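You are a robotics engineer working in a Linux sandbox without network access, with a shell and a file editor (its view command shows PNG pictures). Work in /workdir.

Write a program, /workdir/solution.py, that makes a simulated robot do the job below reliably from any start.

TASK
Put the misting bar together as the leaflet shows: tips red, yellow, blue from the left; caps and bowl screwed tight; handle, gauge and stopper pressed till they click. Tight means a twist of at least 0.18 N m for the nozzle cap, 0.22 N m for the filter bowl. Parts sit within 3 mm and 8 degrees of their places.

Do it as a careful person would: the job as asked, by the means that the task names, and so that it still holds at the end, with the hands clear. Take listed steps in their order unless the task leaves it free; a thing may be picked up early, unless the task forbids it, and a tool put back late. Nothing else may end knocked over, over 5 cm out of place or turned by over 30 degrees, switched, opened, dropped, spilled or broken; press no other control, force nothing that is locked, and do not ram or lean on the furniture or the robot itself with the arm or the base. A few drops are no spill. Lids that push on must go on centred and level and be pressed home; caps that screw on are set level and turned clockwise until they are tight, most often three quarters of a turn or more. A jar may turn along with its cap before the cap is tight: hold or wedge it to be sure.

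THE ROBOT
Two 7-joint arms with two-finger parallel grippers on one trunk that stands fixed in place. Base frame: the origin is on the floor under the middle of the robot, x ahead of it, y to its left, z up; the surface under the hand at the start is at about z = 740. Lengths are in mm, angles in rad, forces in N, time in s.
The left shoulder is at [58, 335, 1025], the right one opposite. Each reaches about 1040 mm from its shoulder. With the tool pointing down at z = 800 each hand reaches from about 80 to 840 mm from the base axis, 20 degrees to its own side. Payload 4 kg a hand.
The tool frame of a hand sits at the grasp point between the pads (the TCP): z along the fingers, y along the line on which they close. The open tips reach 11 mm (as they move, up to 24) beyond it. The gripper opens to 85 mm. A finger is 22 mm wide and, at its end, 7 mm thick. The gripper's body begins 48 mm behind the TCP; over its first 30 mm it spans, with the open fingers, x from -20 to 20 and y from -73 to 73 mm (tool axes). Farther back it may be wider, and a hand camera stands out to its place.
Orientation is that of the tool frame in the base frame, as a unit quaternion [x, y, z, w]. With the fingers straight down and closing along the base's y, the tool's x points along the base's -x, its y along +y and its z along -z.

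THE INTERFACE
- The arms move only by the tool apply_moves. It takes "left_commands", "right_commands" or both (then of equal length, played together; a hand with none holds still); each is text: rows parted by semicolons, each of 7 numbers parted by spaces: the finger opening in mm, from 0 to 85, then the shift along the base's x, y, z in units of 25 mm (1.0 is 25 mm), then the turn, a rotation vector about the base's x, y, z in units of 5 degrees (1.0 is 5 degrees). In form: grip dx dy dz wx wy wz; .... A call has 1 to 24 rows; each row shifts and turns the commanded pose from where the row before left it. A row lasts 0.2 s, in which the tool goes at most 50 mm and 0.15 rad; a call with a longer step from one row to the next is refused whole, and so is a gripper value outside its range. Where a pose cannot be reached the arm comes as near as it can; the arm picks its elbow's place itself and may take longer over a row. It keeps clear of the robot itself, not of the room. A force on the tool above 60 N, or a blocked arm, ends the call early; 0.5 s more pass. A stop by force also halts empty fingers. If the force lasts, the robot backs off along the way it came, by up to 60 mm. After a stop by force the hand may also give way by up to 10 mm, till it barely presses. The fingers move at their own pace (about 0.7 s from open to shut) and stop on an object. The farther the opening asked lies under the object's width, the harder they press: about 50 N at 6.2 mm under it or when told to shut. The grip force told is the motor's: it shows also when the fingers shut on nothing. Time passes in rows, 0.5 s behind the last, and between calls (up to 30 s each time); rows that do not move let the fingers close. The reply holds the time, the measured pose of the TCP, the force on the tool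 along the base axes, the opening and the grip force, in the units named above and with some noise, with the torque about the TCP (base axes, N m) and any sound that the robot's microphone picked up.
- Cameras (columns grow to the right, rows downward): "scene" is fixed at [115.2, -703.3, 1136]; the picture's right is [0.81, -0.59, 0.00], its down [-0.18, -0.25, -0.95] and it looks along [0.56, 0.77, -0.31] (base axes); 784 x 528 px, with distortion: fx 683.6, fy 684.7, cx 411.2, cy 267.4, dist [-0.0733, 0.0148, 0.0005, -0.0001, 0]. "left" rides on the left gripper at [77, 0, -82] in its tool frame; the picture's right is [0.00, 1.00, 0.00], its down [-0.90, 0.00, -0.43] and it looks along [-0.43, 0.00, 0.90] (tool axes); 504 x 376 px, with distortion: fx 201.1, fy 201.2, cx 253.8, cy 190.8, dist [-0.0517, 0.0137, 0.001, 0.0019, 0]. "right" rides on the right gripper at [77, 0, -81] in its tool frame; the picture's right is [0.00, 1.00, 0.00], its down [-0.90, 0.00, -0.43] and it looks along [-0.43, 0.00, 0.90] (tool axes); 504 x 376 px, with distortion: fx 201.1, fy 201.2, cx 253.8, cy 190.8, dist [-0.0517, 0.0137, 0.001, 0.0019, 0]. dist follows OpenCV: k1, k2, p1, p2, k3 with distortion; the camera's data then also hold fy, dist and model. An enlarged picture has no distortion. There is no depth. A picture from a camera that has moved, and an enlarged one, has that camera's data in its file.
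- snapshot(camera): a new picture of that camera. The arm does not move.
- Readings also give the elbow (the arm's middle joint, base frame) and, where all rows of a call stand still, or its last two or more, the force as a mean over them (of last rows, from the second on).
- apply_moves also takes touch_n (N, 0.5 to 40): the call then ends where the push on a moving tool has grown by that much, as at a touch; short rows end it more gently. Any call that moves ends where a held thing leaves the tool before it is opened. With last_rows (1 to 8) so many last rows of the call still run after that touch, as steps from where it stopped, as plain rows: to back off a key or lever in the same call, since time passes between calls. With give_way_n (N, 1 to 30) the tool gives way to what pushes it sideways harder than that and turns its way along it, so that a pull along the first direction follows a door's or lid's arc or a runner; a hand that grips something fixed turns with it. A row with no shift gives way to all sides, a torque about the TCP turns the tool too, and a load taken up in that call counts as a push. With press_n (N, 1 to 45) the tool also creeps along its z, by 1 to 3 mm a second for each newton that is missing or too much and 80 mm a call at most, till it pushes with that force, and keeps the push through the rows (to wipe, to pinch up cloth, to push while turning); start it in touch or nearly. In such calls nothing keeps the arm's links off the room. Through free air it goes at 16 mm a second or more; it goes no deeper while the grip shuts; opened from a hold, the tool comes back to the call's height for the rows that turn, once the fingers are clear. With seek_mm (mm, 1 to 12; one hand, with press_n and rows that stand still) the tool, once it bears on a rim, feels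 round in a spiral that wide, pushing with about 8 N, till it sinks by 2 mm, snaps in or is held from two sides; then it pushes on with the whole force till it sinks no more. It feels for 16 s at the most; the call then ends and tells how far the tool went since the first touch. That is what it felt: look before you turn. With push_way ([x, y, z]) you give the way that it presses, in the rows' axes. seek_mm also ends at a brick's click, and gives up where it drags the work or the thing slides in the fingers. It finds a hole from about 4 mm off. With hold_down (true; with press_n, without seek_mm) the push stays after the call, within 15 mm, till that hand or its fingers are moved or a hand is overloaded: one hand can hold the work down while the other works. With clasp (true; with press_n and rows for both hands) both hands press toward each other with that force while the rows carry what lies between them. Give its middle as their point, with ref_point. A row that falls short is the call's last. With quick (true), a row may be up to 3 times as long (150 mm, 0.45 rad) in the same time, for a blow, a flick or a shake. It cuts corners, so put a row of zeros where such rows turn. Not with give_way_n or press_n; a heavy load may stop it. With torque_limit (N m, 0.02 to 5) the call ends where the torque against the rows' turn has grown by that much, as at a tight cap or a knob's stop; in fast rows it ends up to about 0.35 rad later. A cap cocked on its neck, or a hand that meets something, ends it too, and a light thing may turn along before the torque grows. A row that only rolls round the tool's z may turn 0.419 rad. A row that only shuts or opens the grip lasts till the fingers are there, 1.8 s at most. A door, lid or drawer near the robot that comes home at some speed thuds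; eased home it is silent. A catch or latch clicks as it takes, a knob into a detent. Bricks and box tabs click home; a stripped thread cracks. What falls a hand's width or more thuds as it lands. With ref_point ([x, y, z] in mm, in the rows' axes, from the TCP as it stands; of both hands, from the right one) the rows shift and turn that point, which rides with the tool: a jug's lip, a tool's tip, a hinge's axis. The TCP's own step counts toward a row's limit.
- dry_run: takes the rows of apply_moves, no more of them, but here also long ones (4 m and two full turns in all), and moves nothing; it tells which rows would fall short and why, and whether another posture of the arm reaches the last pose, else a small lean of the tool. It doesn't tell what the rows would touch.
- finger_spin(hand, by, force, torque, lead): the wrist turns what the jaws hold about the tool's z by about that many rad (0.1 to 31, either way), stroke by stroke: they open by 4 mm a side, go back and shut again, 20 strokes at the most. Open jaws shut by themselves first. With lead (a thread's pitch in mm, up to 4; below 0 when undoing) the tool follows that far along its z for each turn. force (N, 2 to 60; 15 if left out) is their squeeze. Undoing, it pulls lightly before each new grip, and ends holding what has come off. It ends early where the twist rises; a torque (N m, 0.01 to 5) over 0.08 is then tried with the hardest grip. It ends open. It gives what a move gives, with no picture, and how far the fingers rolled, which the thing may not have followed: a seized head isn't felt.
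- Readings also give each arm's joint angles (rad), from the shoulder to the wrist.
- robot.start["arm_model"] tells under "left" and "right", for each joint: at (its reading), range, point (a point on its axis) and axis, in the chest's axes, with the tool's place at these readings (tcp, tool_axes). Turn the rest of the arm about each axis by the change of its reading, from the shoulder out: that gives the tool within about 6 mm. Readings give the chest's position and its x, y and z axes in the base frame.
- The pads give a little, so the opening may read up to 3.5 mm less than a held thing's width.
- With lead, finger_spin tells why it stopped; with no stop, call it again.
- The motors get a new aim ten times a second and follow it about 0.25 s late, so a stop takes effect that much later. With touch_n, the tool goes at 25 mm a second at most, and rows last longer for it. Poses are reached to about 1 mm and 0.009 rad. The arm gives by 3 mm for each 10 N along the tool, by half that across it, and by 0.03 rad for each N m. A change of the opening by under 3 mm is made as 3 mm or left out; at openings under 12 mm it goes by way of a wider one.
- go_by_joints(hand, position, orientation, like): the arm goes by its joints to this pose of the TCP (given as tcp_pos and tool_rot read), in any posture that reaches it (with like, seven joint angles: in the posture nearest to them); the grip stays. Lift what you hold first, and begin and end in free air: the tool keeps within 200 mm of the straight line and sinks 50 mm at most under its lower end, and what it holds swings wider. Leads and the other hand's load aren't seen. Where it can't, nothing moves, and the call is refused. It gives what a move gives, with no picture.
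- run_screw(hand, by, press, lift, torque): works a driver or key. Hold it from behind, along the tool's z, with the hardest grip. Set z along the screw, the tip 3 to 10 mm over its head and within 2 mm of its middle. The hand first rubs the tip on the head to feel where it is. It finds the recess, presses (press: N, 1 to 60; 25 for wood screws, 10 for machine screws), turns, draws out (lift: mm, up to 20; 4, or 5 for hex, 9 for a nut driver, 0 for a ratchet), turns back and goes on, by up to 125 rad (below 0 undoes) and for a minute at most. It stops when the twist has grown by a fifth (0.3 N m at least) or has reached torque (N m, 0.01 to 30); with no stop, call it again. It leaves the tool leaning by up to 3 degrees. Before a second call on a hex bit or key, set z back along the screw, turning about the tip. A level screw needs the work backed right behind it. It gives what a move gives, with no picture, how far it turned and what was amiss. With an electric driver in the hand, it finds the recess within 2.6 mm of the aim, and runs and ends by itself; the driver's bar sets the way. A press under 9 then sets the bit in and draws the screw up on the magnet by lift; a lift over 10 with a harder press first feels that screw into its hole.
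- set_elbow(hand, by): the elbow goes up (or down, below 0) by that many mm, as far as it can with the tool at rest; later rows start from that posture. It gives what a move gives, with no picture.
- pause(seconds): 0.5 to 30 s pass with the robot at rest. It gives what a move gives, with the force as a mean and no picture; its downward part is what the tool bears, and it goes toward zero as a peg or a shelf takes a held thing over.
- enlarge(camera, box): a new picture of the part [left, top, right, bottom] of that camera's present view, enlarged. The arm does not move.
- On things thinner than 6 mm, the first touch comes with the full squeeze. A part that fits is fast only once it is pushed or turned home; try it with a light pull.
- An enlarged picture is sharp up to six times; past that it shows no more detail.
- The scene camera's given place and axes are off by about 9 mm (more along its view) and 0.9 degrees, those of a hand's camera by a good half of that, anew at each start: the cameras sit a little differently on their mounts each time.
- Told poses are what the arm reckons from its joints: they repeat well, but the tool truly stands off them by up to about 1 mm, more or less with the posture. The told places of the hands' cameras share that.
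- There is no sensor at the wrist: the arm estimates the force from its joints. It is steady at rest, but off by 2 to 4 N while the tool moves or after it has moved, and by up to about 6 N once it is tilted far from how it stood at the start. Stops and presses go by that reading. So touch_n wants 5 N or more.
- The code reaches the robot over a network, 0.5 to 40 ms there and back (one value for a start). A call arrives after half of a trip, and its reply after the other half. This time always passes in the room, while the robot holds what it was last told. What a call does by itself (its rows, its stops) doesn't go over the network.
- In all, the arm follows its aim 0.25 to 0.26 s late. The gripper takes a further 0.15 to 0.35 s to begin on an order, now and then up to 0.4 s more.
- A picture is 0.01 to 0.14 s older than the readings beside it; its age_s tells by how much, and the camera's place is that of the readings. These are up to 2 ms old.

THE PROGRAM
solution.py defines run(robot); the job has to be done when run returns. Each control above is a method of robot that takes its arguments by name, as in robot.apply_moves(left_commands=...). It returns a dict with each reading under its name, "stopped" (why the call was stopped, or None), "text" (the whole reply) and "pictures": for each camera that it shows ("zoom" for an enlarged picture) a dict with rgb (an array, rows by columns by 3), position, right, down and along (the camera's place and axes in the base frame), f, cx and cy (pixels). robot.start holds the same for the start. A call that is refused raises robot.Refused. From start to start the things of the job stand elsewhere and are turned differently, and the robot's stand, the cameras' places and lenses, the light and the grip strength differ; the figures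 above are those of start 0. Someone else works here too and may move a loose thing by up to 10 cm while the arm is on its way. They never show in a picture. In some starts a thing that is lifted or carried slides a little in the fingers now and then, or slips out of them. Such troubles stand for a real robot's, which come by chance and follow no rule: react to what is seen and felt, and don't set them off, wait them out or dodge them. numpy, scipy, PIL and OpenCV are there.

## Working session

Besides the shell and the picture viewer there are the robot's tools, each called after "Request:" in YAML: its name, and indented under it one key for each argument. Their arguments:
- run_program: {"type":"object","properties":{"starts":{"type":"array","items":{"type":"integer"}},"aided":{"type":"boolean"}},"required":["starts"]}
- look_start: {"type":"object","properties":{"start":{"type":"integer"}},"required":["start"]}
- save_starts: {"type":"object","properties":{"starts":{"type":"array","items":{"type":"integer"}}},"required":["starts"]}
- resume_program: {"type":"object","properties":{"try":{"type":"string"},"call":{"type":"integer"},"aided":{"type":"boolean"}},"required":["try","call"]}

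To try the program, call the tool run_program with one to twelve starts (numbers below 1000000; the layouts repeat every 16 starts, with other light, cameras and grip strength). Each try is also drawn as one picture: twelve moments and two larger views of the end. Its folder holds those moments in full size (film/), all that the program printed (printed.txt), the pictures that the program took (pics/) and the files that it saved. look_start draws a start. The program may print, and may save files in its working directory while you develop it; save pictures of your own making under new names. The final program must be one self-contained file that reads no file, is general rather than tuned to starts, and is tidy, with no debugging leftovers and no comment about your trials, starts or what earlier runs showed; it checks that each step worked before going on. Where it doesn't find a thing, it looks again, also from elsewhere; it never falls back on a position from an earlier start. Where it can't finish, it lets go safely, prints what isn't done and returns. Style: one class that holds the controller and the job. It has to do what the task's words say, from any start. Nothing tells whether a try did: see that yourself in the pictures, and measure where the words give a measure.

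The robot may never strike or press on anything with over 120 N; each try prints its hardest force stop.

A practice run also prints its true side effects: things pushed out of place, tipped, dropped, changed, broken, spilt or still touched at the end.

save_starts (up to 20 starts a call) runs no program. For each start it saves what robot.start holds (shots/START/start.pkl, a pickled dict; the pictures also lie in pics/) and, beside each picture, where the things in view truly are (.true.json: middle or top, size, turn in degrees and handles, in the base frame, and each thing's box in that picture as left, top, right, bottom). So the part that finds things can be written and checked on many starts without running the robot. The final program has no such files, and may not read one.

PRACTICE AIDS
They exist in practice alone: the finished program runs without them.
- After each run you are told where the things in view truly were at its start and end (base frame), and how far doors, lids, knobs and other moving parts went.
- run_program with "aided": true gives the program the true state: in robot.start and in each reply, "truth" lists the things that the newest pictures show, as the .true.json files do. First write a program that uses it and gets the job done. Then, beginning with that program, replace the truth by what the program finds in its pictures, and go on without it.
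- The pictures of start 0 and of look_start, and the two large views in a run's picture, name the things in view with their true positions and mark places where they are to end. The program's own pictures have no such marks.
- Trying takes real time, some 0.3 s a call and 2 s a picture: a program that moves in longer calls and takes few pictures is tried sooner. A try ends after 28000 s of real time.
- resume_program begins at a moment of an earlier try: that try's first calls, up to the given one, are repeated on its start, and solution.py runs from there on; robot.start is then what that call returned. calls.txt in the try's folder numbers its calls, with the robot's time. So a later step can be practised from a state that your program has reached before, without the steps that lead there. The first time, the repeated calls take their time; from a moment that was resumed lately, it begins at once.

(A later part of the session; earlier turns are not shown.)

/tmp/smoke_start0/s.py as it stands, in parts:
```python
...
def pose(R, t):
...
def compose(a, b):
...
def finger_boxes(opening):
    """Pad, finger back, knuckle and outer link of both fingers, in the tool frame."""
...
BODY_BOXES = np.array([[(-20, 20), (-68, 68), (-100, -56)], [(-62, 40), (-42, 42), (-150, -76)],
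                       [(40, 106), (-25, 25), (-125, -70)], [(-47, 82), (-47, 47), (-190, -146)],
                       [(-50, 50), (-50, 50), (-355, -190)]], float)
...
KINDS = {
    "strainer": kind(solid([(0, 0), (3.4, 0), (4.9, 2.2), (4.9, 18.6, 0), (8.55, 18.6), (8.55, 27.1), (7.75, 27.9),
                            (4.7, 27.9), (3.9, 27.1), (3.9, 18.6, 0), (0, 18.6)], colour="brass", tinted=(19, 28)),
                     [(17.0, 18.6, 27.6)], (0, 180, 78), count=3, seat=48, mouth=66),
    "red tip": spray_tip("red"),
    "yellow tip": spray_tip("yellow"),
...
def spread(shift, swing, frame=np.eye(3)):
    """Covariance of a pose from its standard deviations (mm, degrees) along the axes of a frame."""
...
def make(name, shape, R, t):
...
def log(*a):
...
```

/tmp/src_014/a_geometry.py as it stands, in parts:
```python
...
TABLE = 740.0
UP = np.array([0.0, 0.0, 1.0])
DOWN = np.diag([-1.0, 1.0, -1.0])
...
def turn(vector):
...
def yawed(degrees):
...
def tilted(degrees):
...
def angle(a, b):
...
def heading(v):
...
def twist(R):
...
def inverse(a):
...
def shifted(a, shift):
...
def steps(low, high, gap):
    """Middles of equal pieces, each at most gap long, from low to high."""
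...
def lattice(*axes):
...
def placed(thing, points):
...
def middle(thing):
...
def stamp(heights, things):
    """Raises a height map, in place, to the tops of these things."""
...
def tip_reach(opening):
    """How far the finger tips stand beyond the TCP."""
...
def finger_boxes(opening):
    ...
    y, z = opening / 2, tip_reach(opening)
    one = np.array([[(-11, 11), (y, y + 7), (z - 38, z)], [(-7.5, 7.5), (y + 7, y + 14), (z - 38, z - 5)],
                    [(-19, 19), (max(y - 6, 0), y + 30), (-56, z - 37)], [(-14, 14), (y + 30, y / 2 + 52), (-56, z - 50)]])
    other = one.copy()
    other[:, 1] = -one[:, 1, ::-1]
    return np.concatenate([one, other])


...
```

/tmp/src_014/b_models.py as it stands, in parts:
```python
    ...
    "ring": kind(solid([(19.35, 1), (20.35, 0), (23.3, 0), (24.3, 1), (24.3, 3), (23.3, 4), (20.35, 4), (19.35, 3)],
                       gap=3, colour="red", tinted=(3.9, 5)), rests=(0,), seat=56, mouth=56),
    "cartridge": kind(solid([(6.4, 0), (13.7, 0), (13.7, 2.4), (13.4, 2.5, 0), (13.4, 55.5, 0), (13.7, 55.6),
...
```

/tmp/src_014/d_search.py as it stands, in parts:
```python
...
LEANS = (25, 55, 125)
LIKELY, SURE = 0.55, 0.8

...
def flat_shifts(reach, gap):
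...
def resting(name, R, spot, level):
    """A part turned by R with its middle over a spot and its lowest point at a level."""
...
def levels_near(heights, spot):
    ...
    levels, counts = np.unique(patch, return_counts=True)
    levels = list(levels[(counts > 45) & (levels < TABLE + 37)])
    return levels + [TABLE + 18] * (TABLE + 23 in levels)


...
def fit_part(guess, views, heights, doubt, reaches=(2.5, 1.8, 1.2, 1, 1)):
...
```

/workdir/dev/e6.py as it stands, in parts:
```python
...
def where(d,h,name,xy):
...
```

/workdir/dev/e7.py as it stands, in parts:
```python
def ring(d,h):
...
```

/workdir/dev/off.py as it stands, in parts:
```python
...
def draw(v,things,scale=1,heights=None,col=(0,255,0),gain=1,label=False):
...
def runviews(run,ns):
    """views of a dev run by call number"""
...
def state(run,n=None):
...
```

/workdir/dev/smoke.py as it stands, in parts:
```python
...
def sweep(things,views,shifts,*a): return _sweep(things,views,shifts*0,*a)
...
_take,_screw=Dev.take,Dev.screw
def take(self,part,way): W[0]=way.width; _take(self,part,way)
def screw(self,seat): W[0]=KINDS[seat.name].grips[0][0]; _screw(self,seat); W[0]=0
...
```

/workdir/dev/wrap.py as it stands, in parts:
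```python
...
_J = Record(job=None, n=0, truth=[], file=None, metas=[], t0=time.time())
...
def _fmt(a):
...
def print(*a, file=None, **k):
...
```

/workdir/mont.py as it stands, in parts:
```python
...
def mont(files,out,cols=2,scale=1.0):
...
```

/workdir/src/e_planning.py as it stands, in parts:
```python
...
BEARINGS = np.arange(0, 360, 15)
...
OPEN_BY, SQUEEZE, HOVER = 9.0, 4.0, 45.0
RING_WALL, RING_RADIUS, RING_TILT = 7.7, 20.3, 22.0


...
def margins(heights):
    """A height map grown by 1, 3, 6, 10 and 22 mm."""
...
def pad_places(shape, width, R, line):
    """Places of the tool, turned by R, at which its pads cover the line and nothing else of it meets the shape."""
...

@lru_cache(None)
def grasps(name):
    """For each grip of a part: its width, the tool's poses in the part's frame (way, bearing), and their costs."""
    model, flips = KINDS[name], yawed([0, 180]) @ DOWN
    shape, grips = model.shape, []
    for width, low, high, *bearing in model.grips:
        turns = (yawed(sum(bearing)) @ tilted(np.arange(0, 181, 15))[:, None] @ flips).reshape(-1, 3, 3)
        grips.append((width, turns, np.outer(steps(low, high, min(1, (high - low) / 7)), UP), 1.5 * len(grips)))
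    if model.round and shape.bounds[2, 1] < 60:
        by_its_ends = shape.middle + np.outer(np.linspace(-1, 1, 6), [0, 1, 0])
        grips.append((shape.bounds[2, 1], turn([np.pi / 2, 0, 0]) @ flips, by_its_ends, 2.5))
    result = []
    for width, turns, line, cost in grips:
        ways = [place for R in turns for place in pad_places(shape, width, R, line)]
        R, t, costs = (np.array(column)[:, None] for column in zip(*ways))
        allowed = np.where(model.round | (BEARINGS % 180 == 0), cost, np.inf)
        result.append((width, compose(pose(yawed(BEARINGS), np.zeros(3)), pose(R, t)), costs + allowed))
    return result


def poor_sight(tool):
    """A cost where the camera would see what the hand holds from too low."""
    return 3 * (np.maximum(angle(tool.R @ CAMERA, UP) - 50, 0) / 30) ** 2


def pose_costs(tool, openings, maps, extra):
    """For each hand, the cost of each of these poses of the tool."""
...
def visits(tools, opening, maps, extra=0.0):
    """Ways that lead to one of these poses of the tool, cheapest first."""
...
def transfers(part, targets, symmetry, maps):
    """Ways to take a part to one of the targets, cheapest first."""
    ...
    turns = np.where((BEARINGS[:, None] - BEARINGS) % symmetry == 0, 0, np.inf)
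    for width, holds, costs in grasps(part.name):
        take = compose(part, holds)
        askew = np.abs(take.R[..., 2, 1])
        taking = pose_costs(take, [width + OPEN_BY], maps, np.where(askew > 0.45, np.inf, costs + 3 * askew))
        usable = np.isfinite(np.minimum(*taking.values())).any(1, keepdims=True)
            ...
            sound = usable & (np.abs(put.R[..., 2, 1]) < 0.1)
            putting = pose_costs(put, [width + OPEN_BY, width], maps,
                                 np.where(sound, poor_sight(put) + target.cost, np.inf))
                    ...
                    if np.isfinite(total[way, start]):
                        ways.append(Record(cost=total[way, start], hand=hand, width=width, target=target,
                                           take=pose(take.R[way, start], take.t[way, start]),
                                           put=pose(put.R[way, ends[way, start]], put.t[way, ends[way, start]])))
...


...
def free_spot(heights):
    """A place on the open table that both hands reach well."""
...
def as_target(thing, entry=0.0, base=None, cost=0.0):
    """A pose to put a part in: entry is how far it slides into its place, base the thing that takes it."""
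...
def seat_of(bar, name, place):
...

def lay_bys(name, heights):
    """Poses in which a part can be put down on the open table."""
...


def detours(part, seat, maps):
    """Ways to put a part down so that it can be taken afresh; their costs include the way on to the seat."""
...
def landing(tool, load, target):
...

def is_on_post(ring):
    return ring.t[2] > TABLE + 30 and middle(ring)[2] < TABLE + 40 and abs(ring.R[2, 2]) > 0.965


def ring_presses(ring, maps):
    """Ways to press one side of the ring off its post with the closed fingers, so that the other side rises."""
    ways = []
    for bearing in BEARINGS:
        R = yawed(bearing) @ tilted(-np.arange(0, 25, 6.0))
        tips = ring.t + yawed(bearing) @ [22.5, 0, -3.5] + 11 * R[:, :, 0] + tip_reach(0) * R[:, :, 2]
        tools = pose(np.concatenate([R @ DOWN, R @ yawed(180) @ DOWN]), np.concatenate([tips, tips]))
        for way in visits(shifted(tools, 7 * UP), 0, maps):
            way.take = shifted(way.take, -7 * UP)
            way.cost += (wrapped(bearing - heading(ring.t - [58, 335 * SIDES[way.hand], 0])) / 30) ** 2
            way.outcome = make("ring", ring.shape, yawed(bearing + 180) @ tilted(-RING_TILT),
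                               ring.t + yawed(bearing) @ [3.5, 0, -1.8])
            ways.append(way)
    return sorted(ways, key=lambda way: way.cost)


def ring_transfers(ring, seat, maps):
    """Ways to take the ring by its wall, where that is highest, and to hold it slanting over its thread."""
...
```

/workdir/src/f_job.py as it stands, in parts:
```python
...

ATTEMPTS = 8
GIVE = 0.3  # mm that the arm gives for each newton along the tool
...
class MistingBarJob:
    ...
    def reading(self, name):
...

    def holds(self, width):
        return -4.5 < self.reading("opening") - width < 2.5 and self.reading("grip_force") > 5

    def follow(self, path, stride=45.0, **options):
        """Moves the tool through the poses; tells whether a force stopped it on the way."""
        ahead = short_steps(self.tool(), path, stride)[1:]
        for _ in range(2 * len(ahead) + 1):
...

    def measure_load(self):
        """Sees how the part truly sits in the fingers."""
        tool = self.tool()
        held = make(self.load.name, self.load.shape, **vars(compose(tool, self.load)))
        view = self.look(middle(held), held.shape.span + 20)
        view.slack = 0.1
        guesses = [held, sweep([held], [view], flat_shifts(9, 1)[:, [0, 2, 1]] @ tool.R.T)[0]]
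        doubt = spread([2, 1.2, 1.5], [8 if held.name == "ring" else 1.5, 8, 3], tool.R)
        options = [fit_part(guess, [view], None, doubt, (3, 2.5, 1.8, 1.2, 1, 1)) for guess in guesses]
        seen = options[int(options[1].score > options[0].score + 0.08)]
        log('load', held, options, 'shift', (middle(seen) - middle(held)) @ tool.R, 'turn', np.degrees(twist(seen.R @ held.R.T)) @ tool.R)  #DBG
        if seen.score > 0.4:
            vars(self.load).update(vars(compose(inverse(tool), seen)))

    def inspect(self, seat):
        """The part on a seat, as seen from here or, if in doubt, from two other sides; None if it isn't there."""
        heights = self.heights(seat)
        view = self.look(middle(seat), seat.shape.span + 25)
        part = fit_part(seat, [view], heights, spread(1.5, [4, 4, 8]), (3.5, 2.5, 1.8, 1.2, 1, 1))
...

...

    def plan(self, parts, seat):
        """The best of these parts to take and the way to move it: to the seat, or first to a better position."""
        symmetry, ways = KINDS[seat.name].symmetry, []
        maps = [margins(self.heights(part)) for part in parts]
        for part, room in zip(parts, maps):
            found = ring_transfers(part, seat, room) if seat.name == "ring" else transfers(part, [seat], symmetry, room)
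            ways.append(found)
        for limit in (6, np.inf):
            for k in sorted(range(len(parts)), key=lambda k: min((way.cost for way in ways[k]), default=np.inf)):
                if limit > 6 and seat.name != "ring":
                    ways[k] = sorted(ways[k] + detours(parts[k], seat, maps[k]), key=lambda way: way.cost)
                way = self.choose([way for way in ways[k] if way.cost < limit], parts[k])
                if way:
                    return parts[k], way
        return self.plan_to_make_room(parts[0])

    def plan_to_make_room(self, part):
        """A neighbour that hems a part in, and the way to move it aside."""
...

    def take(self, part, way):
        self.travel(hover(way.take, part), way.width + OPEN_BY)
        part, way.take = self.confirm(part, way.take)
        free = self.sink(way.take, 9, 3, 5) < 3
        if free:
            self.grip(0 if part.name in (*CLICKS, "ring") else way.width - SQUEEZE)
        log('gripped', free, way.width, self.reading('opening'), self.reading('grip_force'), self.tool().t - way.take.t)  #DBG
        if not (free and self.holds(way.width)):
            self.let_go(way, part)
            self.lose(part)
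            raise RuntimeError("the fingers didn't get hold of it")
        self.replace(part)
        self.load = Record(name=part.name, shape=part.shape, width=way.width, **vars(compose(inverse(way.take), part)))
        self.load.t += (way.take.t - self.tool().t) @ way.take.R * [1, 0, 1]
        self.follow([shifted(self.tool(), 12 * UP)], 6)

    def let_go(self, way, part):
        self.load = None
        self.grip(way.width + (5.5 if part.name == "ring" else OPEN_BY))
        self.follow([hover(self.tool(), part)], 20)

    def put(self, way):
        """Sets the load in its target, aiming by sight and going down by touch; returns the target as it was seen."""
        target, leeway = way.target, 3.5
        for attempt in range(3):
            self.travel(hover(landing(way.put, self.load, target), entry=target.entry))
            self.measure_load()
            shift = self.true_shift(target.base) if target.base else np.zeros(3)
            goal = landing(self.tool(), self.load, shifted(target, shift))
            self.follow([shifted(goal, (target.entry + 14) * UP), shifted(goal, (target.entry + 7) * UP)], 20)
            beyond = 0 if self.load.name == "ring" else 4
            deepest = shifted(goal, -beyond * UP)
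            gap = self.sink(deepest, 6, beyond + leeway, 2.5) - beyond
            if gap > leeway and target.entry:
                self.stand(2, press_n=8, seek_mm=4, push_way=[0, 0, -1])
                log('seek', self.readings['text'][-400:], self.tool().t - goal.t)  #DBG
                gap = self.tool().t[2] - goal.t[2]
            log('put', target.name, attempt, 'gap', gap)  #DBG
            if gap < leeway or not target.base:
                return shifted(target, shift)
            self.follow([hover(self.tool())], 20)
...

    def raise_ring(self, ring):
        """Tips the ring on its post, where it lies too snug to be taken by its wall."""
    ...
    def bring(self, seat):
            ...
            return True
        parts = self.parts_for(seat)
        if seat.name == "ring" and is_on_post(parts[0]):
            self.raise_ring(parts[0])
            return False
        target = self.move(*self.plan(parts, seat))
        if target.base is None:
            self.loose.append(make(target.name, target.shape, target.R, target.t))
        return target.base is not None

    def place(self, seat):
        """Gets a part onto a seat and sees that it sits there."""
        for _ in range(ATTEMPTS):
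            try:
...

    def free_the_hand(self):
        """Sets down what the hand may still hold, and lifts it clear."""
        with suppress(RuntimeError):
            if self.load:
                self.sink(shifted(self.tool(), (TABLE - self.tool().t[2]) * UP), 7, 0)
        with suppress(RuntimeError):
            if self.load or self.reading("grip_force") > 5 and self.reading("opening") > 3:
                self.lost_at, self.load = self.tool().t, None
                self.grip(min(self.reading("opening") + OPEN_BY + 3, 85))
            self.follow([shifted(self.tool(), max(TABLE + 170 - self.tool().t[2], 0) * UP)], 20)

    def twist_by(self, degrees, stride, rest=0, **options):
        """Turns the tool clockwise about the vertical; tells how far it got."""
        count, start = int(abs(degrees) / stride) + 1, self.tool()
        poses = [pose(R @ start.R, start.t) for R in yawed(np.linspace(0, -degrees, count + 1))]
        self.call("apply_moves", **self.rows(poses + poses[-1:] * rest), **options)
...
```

```bash
cd /workdir; grep ' load <stopper' runs/016_start161[35]/log.txt | cut -c1-420; cat > t30.py <<'EOF'
from dev.off import *
ims=[]
def loads(run,name):
    return [int(l.split()[0]) for l in open('runs/%s/log.txt'%run) if ' load <'+name in l]
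for run,name,k in (('016_start1612','stopper',0),('016_start1613','stopper',0),('016_start1615','stopper',0),('014_start1600','red tip',1),('014_start1601','red tip',0),('014_start1603','stopper',1)):
    v=runviews(run,[loads(run,name)[k]])[0]; n,R,t=v.load; held=make(n,KINDS[n].shape,**vars(compose(v.tool,pose(R,t))))
    ims.append(draw(v,[held]))
mont(ims,'v/p.png',3)
EOF
python3 t30.py
```

```text
runs/016_start1613/log.txt:156 172s l load <stopper [489.7   9.9 792.2] t90 h-37 s0.00 |err[-0.3  0.9  0.2] t90 y-134> [<stopper [489.6   9.3 792.6] t90 h-38 s0.91 |err[-0.4  0.3  0.6] t90 y-134> <stopper [489.4   9.6 791.6] t90 h-37 s0.91 |err[-0.6  0.6 -0.4] t90 y-134>] shift [ 0.4  0.5 -0.3] turn [-0.   0.3  0.2]
runs/016_start1613/log.txt:172 193s r load <stopper [672.6 -92.8 865.8] t0 h97 s0.00 |err[ 0.6 -0.8 -0.2] t1 y-126> [<stopper [672.8 -93.7 866.7] t1 h97 s0.69 |err[ 0.8 -1.7  0.7] t1 y-126> <stopper [672.1 -94.6 868. ] t3 h97 s0.66 |err[ 0.1 -2.6  2. ] t1 y-126>] shift [ 0.6  0.1 -1.1] turn [ 0.  -0.5  0.7]
runs/016_start1615/log.txt:158 166s r load <stopper [500.4 -60.3 792.9] t90 h135 s0.00 |err[ 0.4 -0.3  1.9] t89 y135> [<stopper [500.3 -60.5 792.4] t90 h136 s0.96 |err[ 0.3 -0.5  1.4] t89 y135> <stopper [500.1 -60.3 792.1] t90 h136 s0.96 |err[ 0.1 -0.3  1.1] t89 y135>] shift [0.1 0.2 0.5] turn [-0.5 -0.   0.2]
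runs/016_start1615/log.txt:174 192s r load <stopper [ 583.9 -350.7  865.1] t0 h93 s0.00 |err[-0.1  0.3  1.1] t1 y-9> [<stopper [ 584.3 -352.4  864.9] t1 h93 s0.28 |err[ 0.3 -1.4  0.9] t1 y-9> <stopper [ 584.2 -350.5  862.6] t2 h93 s0.27 |err[ 0.2  0.5 -1.4] t1 y-9>] shift [-0.7  0.3 -1.7] turn [-0.  -1.6 -0.4]
```

View /workdir/v/p.png

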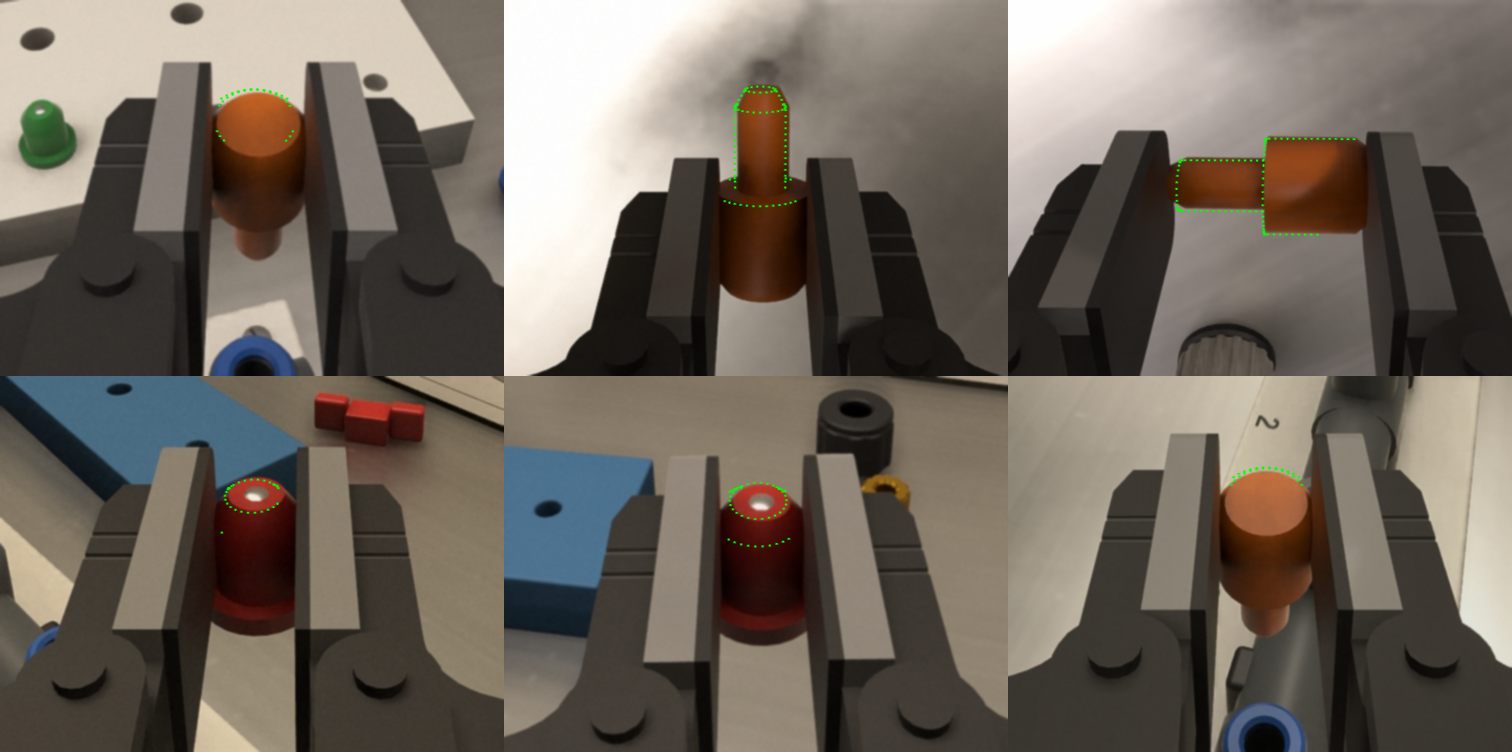

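```bash
cd /workdir; python3 - <<'EOF'
def edit(path):
    global s, P
    P=path; s=open(path).read()
def save(): open(P,'w').write(s)
def between(a,b,new):
    global s
    i=s.index(a); j=s.index(b,i); s=s[:i]+new+s[j:]
def rep(a,b):
    global s
    assert s.count(a)==1,(a,s.count(a)); s=s.replace(a,b)
edit('src/a_geometry.py')
rep('''    one = np.array([[(-11, 11), (y, y + 7), (z - 38, z)], [(-7.5, 7.5), (y + 7, y + 14), (z - 38, z - 5)],
                    [(-19, 19), (max(y - 6, 0), y + 30), (-56, z - 37)], [(-14, 14), (y + 30, y / 2 + 52), (-56, z - 50)]])
''','''    one = np.array([[(-11, 11), (y, y + 7), (z - 38, z)],
                    [(-7.5, 7.5), (y + 7, y + 14), (z - 38, z - 5)],
                    [(-19, 19), (np.clip(10, y - 6, y), y + 30), (-56, z - 37)],
                    [(-14, 14), (y + 30, y / 2 + 52), (-56, z - 50)]])
''')
save()
edit('src/d_search.py')
rep('(levels < TABLE + 37)])','(levels < TABLE + 35)])')
rep('LIKELY, SURE = 0.55, 0.8','LIKELY = 0.55')
save()
edit('src/e_planning.py')
rep('''RING_WALL, RING_RADIUS, RING_TILT = 7.7, 20.3, 22.0
''','''RING_RADIUS, RING_TILT = 20.3, 22.0
# A grip has the width that it holds, the openings for coming near, holding and letting go, and the depth
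# by which the fingers feel on for what the part lies on.
BY_THE_WALL = Record(width=7.7, near=13.0, tight=0.0, loose=16.0, beyond=2.0)
FROM_INSIDE = Record(width=17.8, near=4.0, tight=22.0, loose=14.0, beyond=3.0)
''')
between('@lru_cache(None)\ndef grasps','def poor_sight','''@lru_cache(None)
def grasps(name):
    """Each grip of a part with the tool's poses for it in the part's frame, by way and bearing, and their costs."""
    model, flips = KINDS[name], yawed([0, 180]) @ DOWN
    shape, lines, turns_about = model.shape, [], pose(yawed(BEARINGS), np.zeros(3))
    if name == "ring":
        over_middle = pose(DOWN[None, None], [0, 0, tip_reach(FROM_INSIDE.width) + 1.5])
        return [(FROM_INSIDE, compose(turns_about, over_middle), np.zeros((1, len(BEARINGS))))]
    for width, low, high, *bearing in model.grips:
        turns = (yawed(sum(bearing)) @ tilted(np.arange(0, 181, 15))[:, None] @ flips).reshape(-1, 3, 3)
        lines.append((width, turns, np.outer(steps(low, high, min(1, (high - low) / 7)), UP), 1.5 * len(lines)))
    if model.round and shape.bounds[2, 1] < 60:
        by_its_ends = shape.middle + np.outer(np.linspace(-1, 1, 6), [0, 1, 0])
        lines.append((shape.bounds[2, 1], turn([np.pi / 2, 0, 0]) @ flips, by_its_ends, 2.5))
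    result = []
    for width, turns, line, cost in lines:
        ways = [place for R in turns for place in pad_places(shape, width, R, line)]
        R, t, costs = (np.array(column)[:, None] for column in zip(*ways))
        grip = Record(width=width, near=width + OPEN_BY, tight=width - SQUEEZE, loose=width + OPEN_BY, beyond=0.0)
        allowed = np.where(model.round | (BEARINGS % 180 == 0), cost, np.inf)
        result.append((grip, compose(turns_about, pose(R, t)), costs + allowed))
    return result


''')
rep('''    for width, holds, costs in grasps(part.name):''','''    for grip, holds, costs in grasps(part.name):''')
rep('pose_costs(take, [width + OPEN_BY], maps','pose_costs(take, [grip.near], maps')
rep('''            putting = pose_costs(put, [width + OPEN_BY, width], maps,''','''            putting = pose_costs(put, [max(grip.loose, grip.width), grip.width], maps,''')
rep('hand=hand, width=width, target=target,\n                                           take=pose(take','hand=hand, grip=grip, target=target,\n                                           take=pose(take')
between('def ring_transfers','STEPS = ','''def ring_pinches(ring, maps):
    """Ways to take the ring by its wall, best where that is highest; it swings unless the fingers stand square."""
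    normal = ring.R[:, 2] * np.sign(ring.R[2, 2])
    frame = pose(yawed(heading(-normal)) @ tilted(-angle(normal, UP)), middle(ring))
    around, lean, pitch, flip = lattice(BEARINGS[::2], [-13, 0, 13, 20], [-25, 0, 25], [90, -90]).T
    R = yawed(around) @ tilted(lean) @ yawed(flip) @ tilted(pitch) @ DOWN
    walls = RING_RADIUS * yawed(around)[:, :, 0]
    tools = compose(frame, pose(R, walls + (1.5 - tip_reach(BY_THE_WALL.width)) * R[:, :, 2]))
    ways = visits(tools, BY_THE_WALL.near, maps, (lean / 16) ** 2 + (pitch / 20) ** 2 - walls @ frame.R[2] / 3)
    for way in ways:
        way.take, way.grip = shifted(way.take, -1.5 * UP), BY_THE_WALL
    return ways


''')
rep('''def is_on_post(ring):
    return ring.t[2] > TABLE + 30 and middle(ring)[2] < TABLE + 40 and abs(ring.R[2, 2]) > 0.965
''','''def is_level(ring):
    return abs(ring.R[2, 2]) > 0.98


def is_on_post(ring):
    return is_level(ring) and TABLE + 32 < middle(ring)[2] < TABLE + 40
''')
save()
edit('src/f_job.py')
rep('''    def holds(self, width):
        return -4.5 < self.reading("opening") - width < 2.5 and self.reading("grip_force") > 5
''','''    def holds(self, width):
        if width == FROM_INSIDE.width:
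            log('inside', self.reading('opening'), self.reading('grip_force'))  #DBG
            return True
        return -4.5 < self.reading("opening") - width < 2.5 and self.reading("grip_force") > 5
''')
between('    def measure_load(self)','    def inspect(','''    def measure_load(self):
        """Sees how the part truly sits in the fingers."""
        tool, load = self.tool(), self.load
        held = make(load.name, load.shape, **vars(compose(tool, load)))
        view = self.look(middle(held), held.shape.span + 20)
        view.slack = 0.1
        pads = pose(np.eye(3), (tip_reach(load.width) - 7) * UP)
        swung = [make(load.name, load.shape, **vars(compose(compose(tool, pose(R, pads.t)), shifted(load, -pads.t))))
                 for R in tilted([0, -12, 12, -25, 25])]
        guesses = [held] + sweep(swung, [view], flat_shifts(9, 1)[:, [0, 2, 1]] @ tool.R.T)[:2]
        doubt = spread([1.5, 1.2, 2], [1.5, 8, 3], tool.R)
        options = [fit_part(guess, [view], None, doubt, (3, 2.5, 1.8, 1.2, 1, 1)) for guess in guesses]
        seen = max(options, key=lambda option: option.score + 0.1 * (option is options[0]))
        log('load', held, [options[0], seen][:1 + (seen is not options[0])], 'shift', (middle(seen) - middle(held)) @ tool.R, 'turn', np.degrees(twist(seen.R @ held.R.T)) @ tool.R)  #DBG
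        if seen.score > 0.5:
            vars(load).update(vars(compose(inverse(tool), seen)))

''')
rep('''        pads = pose(np.eye(3), (tip_reach(load.width) - 7) * UP)
        swung = [make(load.name, load.shape, **vars(compose(compose(tool, pose(R, pads.t)), shifted(load, -pads.t))))
                 for R in tilted([0, -12, 12, -25, 25])]
''','''        pads = tool.t + (tip_reach(load.width) - 7) * tool.R[:, 2]
        swung = [make(held.name, held.shape, R @ held.R, pads + R @ (held.t - pads))
                 for R in turn(np.outer(np.radians([0, -12, 12, -25, 25]), tool.R[:, 1]))]
''')
between('    def plan(self, parts, seat)','    def plan_to_make_room','''    def plan(self, parts, seat):
        """The best of these parts to take and the way to move it: to the seat, or first to a better position."""
        maps = [margins(self.heights(part)) for part in parts]
        ways = [transfers(part, [aim_at(seat)], KINDS[seat.name].symmetry, room) for part, room in zip(parts, maps)]
        for limit in (6, np.inf):
            for k in sorted(range(len(parts)), key=lambda k: min((way.cost for way in ways[k]), default=np.inf)):
                if limit > 6:
                    ways[k] = sorted(ways[k] + detours(parts[k], aim_at(seat), maps[k]), key=lambda way: way.cost)
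                way = self.choose([way for way in ways[k] if way.cost < limit], parts[k])
                if way:
                    return parts[k], way
        return self.plan_to_make_room(parts[0])

''')
between('    def take(self, part, way)','    def raise_ring','''    def take(self, part, way):
        grip = way.grip
        self.travel(hover(way.take, part), grip.near)
        part, way.take = self.confirm(part, way.take)
        leeway = 3 + grip.beyond
        free = self.sink(shifted(way.take, -grip.beyond * UP), 8, leeway, 5) < leeway
        if free:
            self.grip(grip.tight)
        log('gripped', free, grip.width, self.reading('opening'), self.reading('grip_force'), self.tool().t - way.take.t)  #DBG
        if not (free and self.holds(grip.width)):
            self.let_go(grip, part)
            self.lose(part)
            raise RuntimeError("the fingers didn't get hold of it")
        self.replace(part)
        held = compose(inverse(way.take), part)
        held.t += (way.take.t - self.tool().t) @ way.take.R * [1, 0, 1]
        self.load = Record(name=part.name, shape=part.shape, width=grip.width, grip=grip, **vars(held))
        self.follow([shifted(self.tool(), 12 * UP)], 6)

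    def let_go(self, grip, part=None):
        self.load = None
        self.grip(grip.loose)
        self.follow([hover(self.tool(), part)], 20)

    def put(self, way):
        """Sets the load in its target, aiming by sight and going down by touch."""
        target, beyond = way.target, 4.0
        leeway = np.clip(0.4 * target.entry, 3.5, 7)
        for attempt in range(2):
            self.travel(hover(landing(way.put, self.load, target), entry=target.entry))
            self.measure_load()
            shift = self.true_shift(target.base) if target.base else np.zeros(3)
            goal = landing(self.tool(), self.load, shifted(target, shift))
            if angle(goal.R[:, 2], way.put.R[:, 2]) > 17:
                raise RuntimeError("it has swung in the fingers")
            self.follow([shifted(goal, (target.entry + 14) * UP), shifted(goal, (target.entry + 7) * UP)], 20)
            gap = self.sink(shifted(goal, -beyond * UP), 6, beyond + leeway, 2.5) - beyond
            if gap > leeway and target.entry:
                self.stand(2, press_n=8, seek_mm=4, push_way=[0, 0, -1])
                log('seek', self.tool().t - goal.t, self.tool())  #DBG
                gap = self.tool().t[2] - goal.t[2]
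            log('put', target.name, attempt, 'gap', gap)  #DBG
            if gap < leeway or not target.base:
                return
            self.follow([hover(self.tool())], 20)
        raise RuntimeError("it doesn't go in")

    def carry_clear(self, way):
        """Takes the load over the open table, or else back to where it came from, turned as it was taken."""
        for spot in (free_spot(self.heights()), way.take.t):
            with suppress(RuntimeError):
                return self.travel(hover(pose(way.take.R, np.r_[spot[:2], way.take.t[2]])))

    def move(self, part, way):
        """Carries a part to the way's target."""
        self.take(part, way)
        try:
            self.put(way)
        except RuntimeError:
            if self.load:
                self.carry_clear(way)
            raise
        self.let_go(way.grip, way.target)
        if way.target.base is None:
            self.loose.append(make(part.name, part.shape, way.target.R, way.target.t))

    def lay_ring_flat(self, ring):
        """Takes the ring by its wall to the open table, where the fingers can get inside it."""
        way = self.choose(ring_pinches(ring, margins(self.heights(ring))), ring)
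        if way is None:
            return self.move(*self.plan_to_make_room(ring))
        self.take(ring, way)
        self.carry_clear(way)
        self.free_the_hand()

''')
between('''        parts = self.parts_for(seat)
        if seat.name == "ring" and''','    def place(self','''        parts = self.parts_for(seat)
        if seat.name == "ring" and is_on_post(parts[0]):
            self.raise_ring(parts[0])
        elif seat.name == "ring" and (parts[0].leaning or not is_level(parts[0])):
            self.lay_ring_flat(parts[0])
        else:
            part, way = self.plan(parts, seat)
            self.move(part, way)
            return way.target.base is not None
        return False

''')
between('    def free_the_hand','    def twist_by','''    def free_the_hand(self):
        """Sets down what the hand may still hold, and lifts it clear."""
        with suppress(RuntimeError):
            if self.load:
                self.sink(shifted(self.tool(), (TABLE - self.tool().t[2]) * UP), 7, 0, 6)
        with suppress(RuntimeError):
            if self.load:
                self.lost_at = placed(self.tool(), middle(self.load))
                self.let_go(self.load.grip)
            elif self.reading("grip_force") > 5 and self.reading("opening") > 3:
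                self.lost_at = self.tool().t
                self.grip(min(self.reading("opening") + OPEN_BY + 3, 85))
            self.follow([shifted(self.tool(), max(TABLE + 170 - self.tool().t[2], 0) * UP)], 20)

''')
rep('ATTEMPTS = 8','ATTEMPTS = 10')
save()
edit('src/e_planning.py')
rep('''def lay_bys(''','''def aim_at(seat):
    """Where a part is let go of: the ring drops from the top of the thread, the others are set right in."""
    return as_target(shifted(seat, seat.entry * UP), 0.0, seat.base) if seat.name == "ring" else seat


def lay_bys(''')
save()
edit('src/b_models.py')
rep('rests=(0,), seat=56, mouth=56)','rests=(0,), seat=56, mouth=68.5)')
save()
EOF
sed -i 's/W\[0\]=way.width/W[0]=way.grip.width/' dev/smoke.py
cat > t31.py <<'EOF'
from dev.off import *
exec(open('dev/wrap.py').read().split('class Dev')[0].split('def log')[0])
for run in ('016_start1600','016_start1602','016_start1603','016_start1607','016_start1609','016_start1612','016_start1615'):
    st=state(run,90); ring=[p for p in st.loose if p.name=='ring'][0]; ring.t[2]=774; others=[p for p in st.loose if p is not ring]; H=stamp(st.ground.copy(),others); maps=margins(H)
    w=ring_presses(ring,maps)[0]; t=time.time(); ws=ring_pinches(w.outcome,maps)
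    print(run,w.hand,_fmt(w.take),_fmt(w.outcome)); print('   ',len(ws),[(x.hand,round(x.cost,1),_fmt(x.take)) for x in ws[:3]])
    flat=resting('ring',np.eye(3),free_spot(H),TABLE); seat=seat_of(st.bar,'ring','filter'); ws=transfers(flat,[aim_at(seat)],15,maps)
    print('   ',len(ws),[(x.hand,round(x.cost,1),_fmt(x.take),_fmt(x.put)) for x in ws[:1]],time.time()-t)
EOF
python3 t31.py
```

```text
016_start1600 left ([736.1 383.6 795.8] sl6@0 yaw180) <ring [709.4 383.6 774.1] t22 h180 s0.00>
    12 [('left', np.float64(-1.5), '([694.2 383.6 802.9] sl9@180 yaw-90)'), ('left', np.float64(-1.5), '([694.2 383.6 802.9] sl9@180 yaw90)'), ('left', np.float64(-1.0), '([691.4 383.6 803.1] sl2@180 yaw-90)')]Traceback (most recent call last):
  File "/workdir/t31.py", line 7, in <module>
    flat=resting('ring',np.eye(3),free_spot(H),TABLE); seat=seat_of(st.bar,'ring','filter'); ws=transfers(flat,[aim_at(seat)],15,maps)
                                                                                                ~~~~~~~~~^^^^^^^^^^^^^^^^^^^^^^^^^^^^^
  File "<string>", line 996, in transfers
IndexError: index 11 is out of bounds for axis 1 with size 3
```

```bash
cd /workdir; sed -i 's/pose(DOWN\[None, None\], \[0, 0, tip_reach(FROM_INSIDE.width) + 1.5\])/pose(DOWN[None, None], [[[0, 0, tip_reach(FROM_INSIDE.width) + 1.5]]])/' src/e_planning.py; python3 t31.py | sed 's/np.float64//g' | cut -c1-230
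cat > t32.py <<'EOF'
from dev.off import *
exec(open('dev/wrap.py').read().split('class Dev')[0].split('def log')[0])
import re
src=open('src/f_job.py').read()
class J(MistingBarJob):
    def __init__(s): pass
def log(*a): print(*[_fmt(x) for x in a if not isinstance(x,Record)])
ims=[]
for run in sys.argv[1:]:
    for l in open('runs/%s/log.txt'%run):
        if ' load <' in l and 'ring' not in l:
            v=runviews(run,[int(l.split()[0])])[0]; n,R,t=v.load; j=J(); j.tool=lambda:v.tool; j.look=lambda *a:v; _J.truth=v.truth
            op=2*(v.blockers[0,1,0]+2); v.blockers=np.concatenate([finger_boxes(op), BODY_BOXES[:1]]) + [-2, 2]
            j.load=Record(name=n,shape=KINDS[n].shape,R=R,t=t,width=op); print(run[-4:],v.n,'sl%.0f'%angle(v.tool.R[:,2],-UP),re.search(r'err\[.*?\]',l)[0],end=' '); j.measure_load()
EOF
python3 t32.py 016_start161{2,3,5} 014_start160{0,1,3} | sed 's/ \+/ /g' | cut -c1-260
```

```text
016_start1600 left ([736.1 383.6 795.8] sl6@0 yaw180) <ring [709.4 383.6 774.1] t22 h180 s0.00>
    12 [('left', (-1.5), '([694.2 383.6 802.9] sl9@180 yaw-90)'), ('left', (-1.5), '([694.2 383.6 802.9] sl9@180 yaw90)'), ('left', (-1.0), '([691.4 383.6 803.1] sl2@180 yaw-90)')]
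    23 [('left', (3.8), '([460.  -50.  765.9] sl0@0 yaw165)', '([581.6 281.  834.4] sl0@0 yaw-163)')] 0.02885270118713379
016_start1602 left ([772.7  -7.1 797.1] sl24@-30 yaw150) <ring [756.7   2.1 774.1] t22 h150 s0.00>
    5 [('right', (2.9), '([742.7  16.3 801.4] sl14@29 yaw-148)'), ('left', (4.2), '([742.7  16.3 801.4] sl14@29 yaw32)'), ('left', (4.2), '([742.7  16.3 801.4] sl14@29 yaw-148)')]
    46 [('left', (3.8), '([460.  -40.  765.9] sl0@0 yaw0)', '([617.8  60.1 834.4] sl0@0 yaw20)')] 0.02283477783203125
016_start1603 left ([784.7 279.8 796.5] sl12@0 yaw180) <ring [760.7 279.8 774.1] t22 h180 s0.00>
    10 [('left', (-0.0), '([742.7 279.8 803.1] sl2@180 yaw-90)'), ('left', (-0.0), '([742.7 279.8 803.1] sl2@180 yaw90)'), ('left', (1.5), '([746.2 293.9 801.7] sl11@-114 yaw-118)')]
    23 [('left', (3.8), '([470.  -50.  765.9] sl0@0 yaw0)', '([625.4 206.2 834.4] sl0@0 yaw28)')] 0.02345728874206543
016_start1607 left ([732.5 140.2 795.8] sl6@-15 yaw165) <ring [706.8 147.1 774.1] t22 h165 s0.00>
    13 [('left', (-1.0), '([689.4 151.7 803.1] sl2@165 yaw-105)'), ('left', (-1.0), '([689.4 151.7 803.1] sl2@165 yaw75)'), ('left', (-0.3), '([692.1 151.  802.9] sl9@165 yaw-105)')]
    46 [('left', (3.8), '([460.  -70.  765.9] sl0@0 yaw0)', '([579.2  92.5 834.4] sl0@0 yaw20)')] 0.024050474166870117
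016_start1609 left ([775.4 393.2 796.5] sl12@0 yaw180) <ring [751.4 393.2 774.1] t22 h180 s0.00>
    10 [('left', (-0.5), '([733.4 393.2 803.1] sl2@180 yaw-90)'), ('left', (-0.5), '([733.4 393.2 803.1] sl2@180 yaw90)'), ('left', (0.9), '([736.9 379.1 801.7] sl11@114 yaw-62)')]
    23 [('left', (3.8), '([470.   10.  765.9] sl0@0 yaw0)', '([609.3 314.1 834.4] sl0@0 yaw43)')] 0.022945165634155273
016_start1612 left ([850.6 112.1 797.1] sl24@-15 yaw165) <ring [832.8 116.9 774.1] t22 h165 s0.00>
    0 []
    23 [('left', (3.8), '([410.   50.  765.9] sl0@0 yaw0)', '([666.7 119.7 834.4] sl0@0 yaw51)')] 0.021112680435180664
016_start1615 left ([835.1 147.4 797.1] sl24@-15 yaw165) <ring [817.2 152.2 774.1] t22 h165 s0.00>
    2 [('left', (5.1), '([800.1 162.3 801.4] sl14@44 yaw47)'), ('left', (5.1), '([800.1 162.3 801.4] sl14@44 yaw-133)')]
    23 [('left', (3.9), '([520.  -30.  765.9] sl0@0 yaw0)', '([668.   66.8 834.4] sl0@0 yaw19)')] 0.02193737030029297
1612 99 sl15 err[0.5 1.2 0.1] Traceback (most recent call last):
  File "/workdir/t32.py", line 14, in <module>
    j.load=Record(name=n,shape=KINDS[n].shape,R=R,t=t,width=op); print(run[-4:],v.n,'sl%.0f'%angle(v.tool.R[:,2],-UP),re.search(r'err\[.*?\]',l)[0],end=' '); j.measure_load()
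                                                                                                                                                              ~~~~~~~~~~~~~~^^
  File "<string>", line 1511, in measure_load
NameError: name 'log' is not defined
```

```bash
cd /workdir; cat > ed.py <<'EOF'
class E:
    def __init__(s,path): s.p='/workdir/'+path; s.s=open(s.p).read()
    def between(s,a,b,new):
        assert s.s.count(a)==1,(a,s.s.count(a)); i=s.s.index(a); j=s.s.index(b,i); s.s=s.s[:i]+new+s.s[j:]
    def rep(s,a,b):
        assert s.s.count(a)==1,(a,s.s.count(a)); s.s=s.s.replace(a,b)
    def __enter__(s): return s
    def __exit__(s,t,*a):
        if t is None: open(s.p,'w').write(s.s)
EOF
python3 - <<'EOF'
from ed import E
with E('src/e_planning.py') as e:
    e.between('def ring_presses','def ring_pinches','''def ring_presses(ring, maps):
    """Ways to press one side of the ring off its post with the closed fingers, so that the other can be pinched."""
    ways, slants = [], np.arange(-18, 25, 6.0)
    for bearing in BEARINGS:
        tipped = make("ring", ring.shape, yawed(bearing + 180) @ tilted(-RING_TILT),
                      ring.t + yawed(bearing) @ [3.5, 0, -1.8])
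        onward = min((way.cost for way in ring_pinches(tipped, maps)), default=20)
        R = yawed(bearing) @ tilted(-slants)
        tips = ring.t + yawed(bearing) @ [22.5, 0, 3.5] + 11 * R[:, :, 0] + tip_reach(0) * R[:, :, 2]
        for flip in yawed([0, 180]):
            for way in visits(pose(R @ flip @ DOWN, tips), 0, maps, onward + ((slants - 9) / 25) ** 2):
                way.take, way.outcome = shifted(way.take, -7 * UP), tipped
                ways.append(way)
    return sorted(ways, key=lambda way: way.cost)


''')
    e.rep('[-13, 0, 13, 20], [-25, 0, 25]','[-13, 0, 7, 13, 20], [-20, 0, 20]')
EOF
python3 t31.py | sed 's/np.float64//g' | cut -c1-200 | grep -v 765.9; sed -i 's/^ims=\[\]/import dev.off; dev.off.log=log/' t32.py; python3 t32.py 016_start161{2,3,5} 014_start160{0,1,3} | sed 's/ \+/ /g' | cut -c1-260
```

```text
016_start1600 left ([697.2 413.4 795.8] sl6@105 yaw105) <ring [704.1 387.7 774.1] t22 h-75 s0.00>
    20 [('left', (-1.9), '([708.  373.  802.9] sl9@-75 yaw-165)'), ('left', (-1.0), '([707.4 375.2 802.4] sl15@-75 yaw-165)'), ('left', (-1.0), '([708.8 370.3 803.1] sl2@-75 yaw-165)')]
016_start1602 left ([719.9  23.4 791.9] sl12@-30 yaw150) <ring [749.4   6.3 774.1] t22 h-30 s0.00>
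    3 [('left', (-0.1), '([760.5  -0.1 802.4] sl15@-30 yaw60)'), ('left', (-0.1), '([760.5  -0.1 802.4] sl15@-30 yaw-120)'), ('right', (1.4), '([754.9 -13.1 801.7] sl11@36 yaw-148)')]
016_start1603 left ([723.  279.8 794.7] sl0@0 yaw180) <ring [752.2 279.8 774.1] t22 h-0 s0.00>
    14 [('left', (-1.9), '([767.4 279.8 802.9] sl9@-0 yaw90)'), ('left', (-1.9), '([767.4 279.8 802.9] sl9@-0 yaw-90)'), ('left', (-1.0), '([765.1 279.8 802.4] sl15@-0 yaw90)')]
016_start1607 left ([687.2 121.4 795.8] sl6@-120 yaw-120) <ring [700.6 144.5 774.1] t22 h60 s0.00>
    16 [('left', (-1.9), '([708.2 157.7 802.9] sl9@60 yaw150)'), ('left', (-1.0), '([707.  155.6 802.4] sl15@60 yaw150)'), ('left', (-0.9), '([709.6 160.1 803.1] sl2@60 yaw150)')]
016_start1609 left ([718.2 409.9 794.7] sl0@0 yaw150) <ring [743.5 395.3 774.1] t22 h-30 s0.00>
    18 [('left', (-1.9), '([756.7 387.7 802.9] sl9@-30 yaw60)'), ('left', (-1.9), '([756.7 387.7 802.9] sl9@-30 yaw-120)'), ('left', (-1.0), '([754.7 388.9 802.4] sl15@-30 yaw60)')]
016_start1612 left ([850.6 112.1 797.1] sl24@-15 yaw165) <ring [832.8 116.9 774.1] t22 h165 s0.00>
    0 []
016_start1615 left ([776.1 163.2 791.9] sl12@-15 yaw165) <ring [809.  154.4 774.1] t22 h-15 s0.00>
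    2 [('left', (0.3), '([821.5 151.1 802.4] sl15@-15 yaw75)'), ('left', (0.3), '([821.5 151.1 802.4] sl15@-15 yaw-105)')]
1612 99 sl15 err[0.5 1.2 0.1] load [<handle [654.8 45.2 858.2] t1 h-99 s0.82 |err[0.8 1.2 0.2] t2 y-99>] shift [ 0.3 -0.1 -0. ] turn [ 1. -0.9 0.3]
1612 127 sl15 err[0.5 1.1 0.4] load [<gauge [644. -20. 869.9] t1 h-7 s0.92 |err[1. 1. 0.9] t1 y-98>] shift [ 0.5 0.4 -0.4] turn [ 1.5 -0.4 -1.5]
1612 160 sl75 err[1.2 0.6 1.6] load [<stopper [ 599. -301.7 865.9] t1 h-24 s0.92 |err[0. 0.3 1.9] t1 y157>] shift [ 0. 0.7 -1. ] turn [-0.1 0.2 -1.2]
1612 171 sl79 err[-3. 1.8 4.7] load [<stopper [ 602.3 -302.2 863.2] t4 h-24 s0.92 |err[-0.7 0.8 3.2] t5 y148>] shift [-1. -0.1 2.7] turn [-0. -4.6 -0.1]
1612 181 sl85 err[-3.8 2.5 5.2] load [<stopper [ 601.3 -301.4 864.6] t1 h-24 s0.91 |err[-1.7 1.6 3.6] t1 y145>] shift [-1.4 -0. 2.4] turn [ 0. -0.5 0.5]
1612 204 sl75 err[0.6 1. 0.9] load [<stopper [ 601. -302.4 867.5] t1 h-24 s0.91 |err[0. 0.6 1.5] t1 y134>] shift [ 0.5 0.6 -0.4] turn [-0.1 0.4 -1.1]
1612 214 sl79 err[-3.8 2.3 6.2] load [<stopper [ 602.5 -301.6 862.9] t2 h-24 s0.91 |err[-1.5 1.4 3.9] t1 y137>] shift [-1.8 -0.1 2.9] turn [0. 1.1 0.1]
1612 224 sl80 err[-4. 2.5 4.9] load [<stopper [ 601.2 -301.9 863.5] t1 h-24 s0.92 |err[-1.8 1.1 3.5] t1 y138>] shift [-0.9 0.4 2.8] turn [-0. 1. 0.]
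1612 247 sl75 err[0.8 0.8 1.8] load [<stopper [ 599. -299.5 866.2] t1 h-24 s0.91 |err[0. 0.5 2.2] t1 y159>] shift [ 0.2 0.6 -0.7] turn [-0.1 -0. -0.8]
1613 98 sl0 err[-0.1 -0.5 -0.2] load [<handle [627.6 254.9 856.1] t2 h-82 s0.87 |err[ 0.6 -1.1 -1.9] t1 y-83>] shift [-0.7 0.6 1.7] turn [-0.6 1.3 -1.1]
1613 127 sl0 err[ 0.2 -0.2 0. ] load [<gauge [635.6 187.6 869.8] t1 h7 s0.88 |err[ 0.6 -0.4 -0.2] t1 y-82>] shift [0.1 0.4 0.2] turn [ 1. -0.1 0. ]
1613 156 sl15 err[-0.3 0.9 0.2] load [<stopper [489.6 9.3 792.9] t91 h-42 s0.89 |err[-0.4 0.3 0.9] t90 y-134>] shift [ 0.6 0.5 -0.6] turn [0. 0.5 0.1]
1613 172 sl75 err[ 0.6 -0.8 -0.2] load [<stopper [672.8 -93.3 866.5] t0 h97 s0.90 |err[ 0.8 -1.3 0.5] t1 y-126>] shift [ 0.5 0.2 -0.6] turn [0. 0.3 0.2]
1615 98 sl15 err[-0.2 0.7 -0.3] load [<handle [652.5 -6.2 856.2] t1 h-102 s0.86 |err[-0.5 0.8 -1.8] t0 y78>] shift [-0.4 0.3 1.4] turn [-0.2 0.8 0.4]
1615 129 sl1 err[1. 0.6 0.5] load [<gauge [639.2 -72.1 871. ] t2 h-11 s0.86 |err[0.2 0.9 1. ] t2 y-101>] shift [ 0.8 0.1 -0.5] turn [ 1.2 0.5 -0. ]
1615 158 sl0 err[ 0.4 -0.3 1.9] load [<stopper [500.2 -60.5 792.4] t90 h136 s0.96 |err[ 0.2 -0.5 1.4] t89 y135>] shift [0. 0.2 0.5] turn [-0.5 -0. 0.2]
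1615 174 sl75 err[-0.1 0.3 1.1] load [<stopper [ 584.3 -352.4 865.2] t0 h93 s0.93 |err[ 0.3 -1.4 1.2] t1 y-9>] shift [-0.4 0.3 -1.7] turn [ 0. -0.3 0. ]
1600 96 sl0 err[ 0.4 0.4 -0.2] load [<strainer [588.4 66.7 866. ] t2 h-28 s0.77 |err[0.4 0.7 1. ] t3 y-67>] shift [ 0.3 -0. -1.2] turn [ 2.5 0.2 -0. ]
1600 112 sl18 err[ 0.1 -0.4 0.6] load [<red tip [460.2 -51.7 791.9] t105 h-176 s0.76 |err[ 0.2 -1.7 -1.1] t102 y-172>] shift [-0.6 0. 2. ] turn [0. 2.7 0.3]
1600 128 sl90 err[-0.5 0.2 -0.3] load [<red tip [587.2 65.1 873.6] t1 h47 s0.75 |err[-0.8 -0.9 0.6] t0 y-58>] shift [ 0.8 0.5 -1. ] turn [ 0. -1.4 0. ]
1600 144 sl0 err[-0.7 1. 0.2] load [<cap [588.4 65.5 893.3] t1 h-13 s0.53 |err[-0.6 0.5 1.3] t1 y-69>] shift [-0.5 0.1 -1.1] turn [ 0.5 -1.2 0. ]
1601 96 sl15 err[0.7 0.7 0.5] load [<strainer [670.3 -54.2 866.5] t1 h13 s0.80 |err[1.3 0.8 2.5] t1 y42>] shift [ 0.7 0.5 -1.8] turn [0.4 0. 0.4]
1601 113 sl90 err[ 0. 0.1 -1.1] load [<red tip [669.7 -55.7 872.9] t1 h28 s0.91 |err[-0.3 -0.7 -1.1] t0 y-47>] shift [ 0. 0.6 -0.7] turn [ 0. -0.9 -0.5]
1601 174 sl15 err[0.3 0.2 0.4] load [<cap [667.4 -54.4 891.8] t1 h13 s0.75 |err[-0.6 -0.4 0.8] t0 y21>] shift [-0.7 0.6 -0.7] turn [0.4 0.2 0.4]
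1603 96 sl15 err[-0.5 -0.5 -0.4] load [<handle [622.7 130.7 856.1] t1 h-92 s0.91 |err[-0.3 -0.3 -1.9] t1 y88>] shift [-0.1 0.2 1.5] turn [ 0.3 0.7 -0.1]
1603 228 sl15 err[-0.5 0.1 -0. ] load [<stopper [469.7 -49.6 792.9] t91 h50 s0.87 |err[-0.3 0.4 0.9] t90 y172>] shift [ 0.6 -0.1 -0.8] turn [ 0. 0.4 -0.3]
1603 259 sl15 err[1.2 0.5 0.7] load [<gauge [620.1 63.1 870.7] t0 h-1 s0.90 |err[0.1 0.1 0.7] t0 y-90>] shift [ 1.1 -0.1 0.3] turn [-0.1 0.5 -0.1]
1603 678 sl75 err[ 0.4 -0.7 1. ] load [<stopper [ 612.5 -220.6 865.2] t0 h104 s0.91 |err[ 0.5 -1.6 1.2] t1 y-134>] shift [-0. -0. -0.9] turn [-0. -0.2 -0.2]
```

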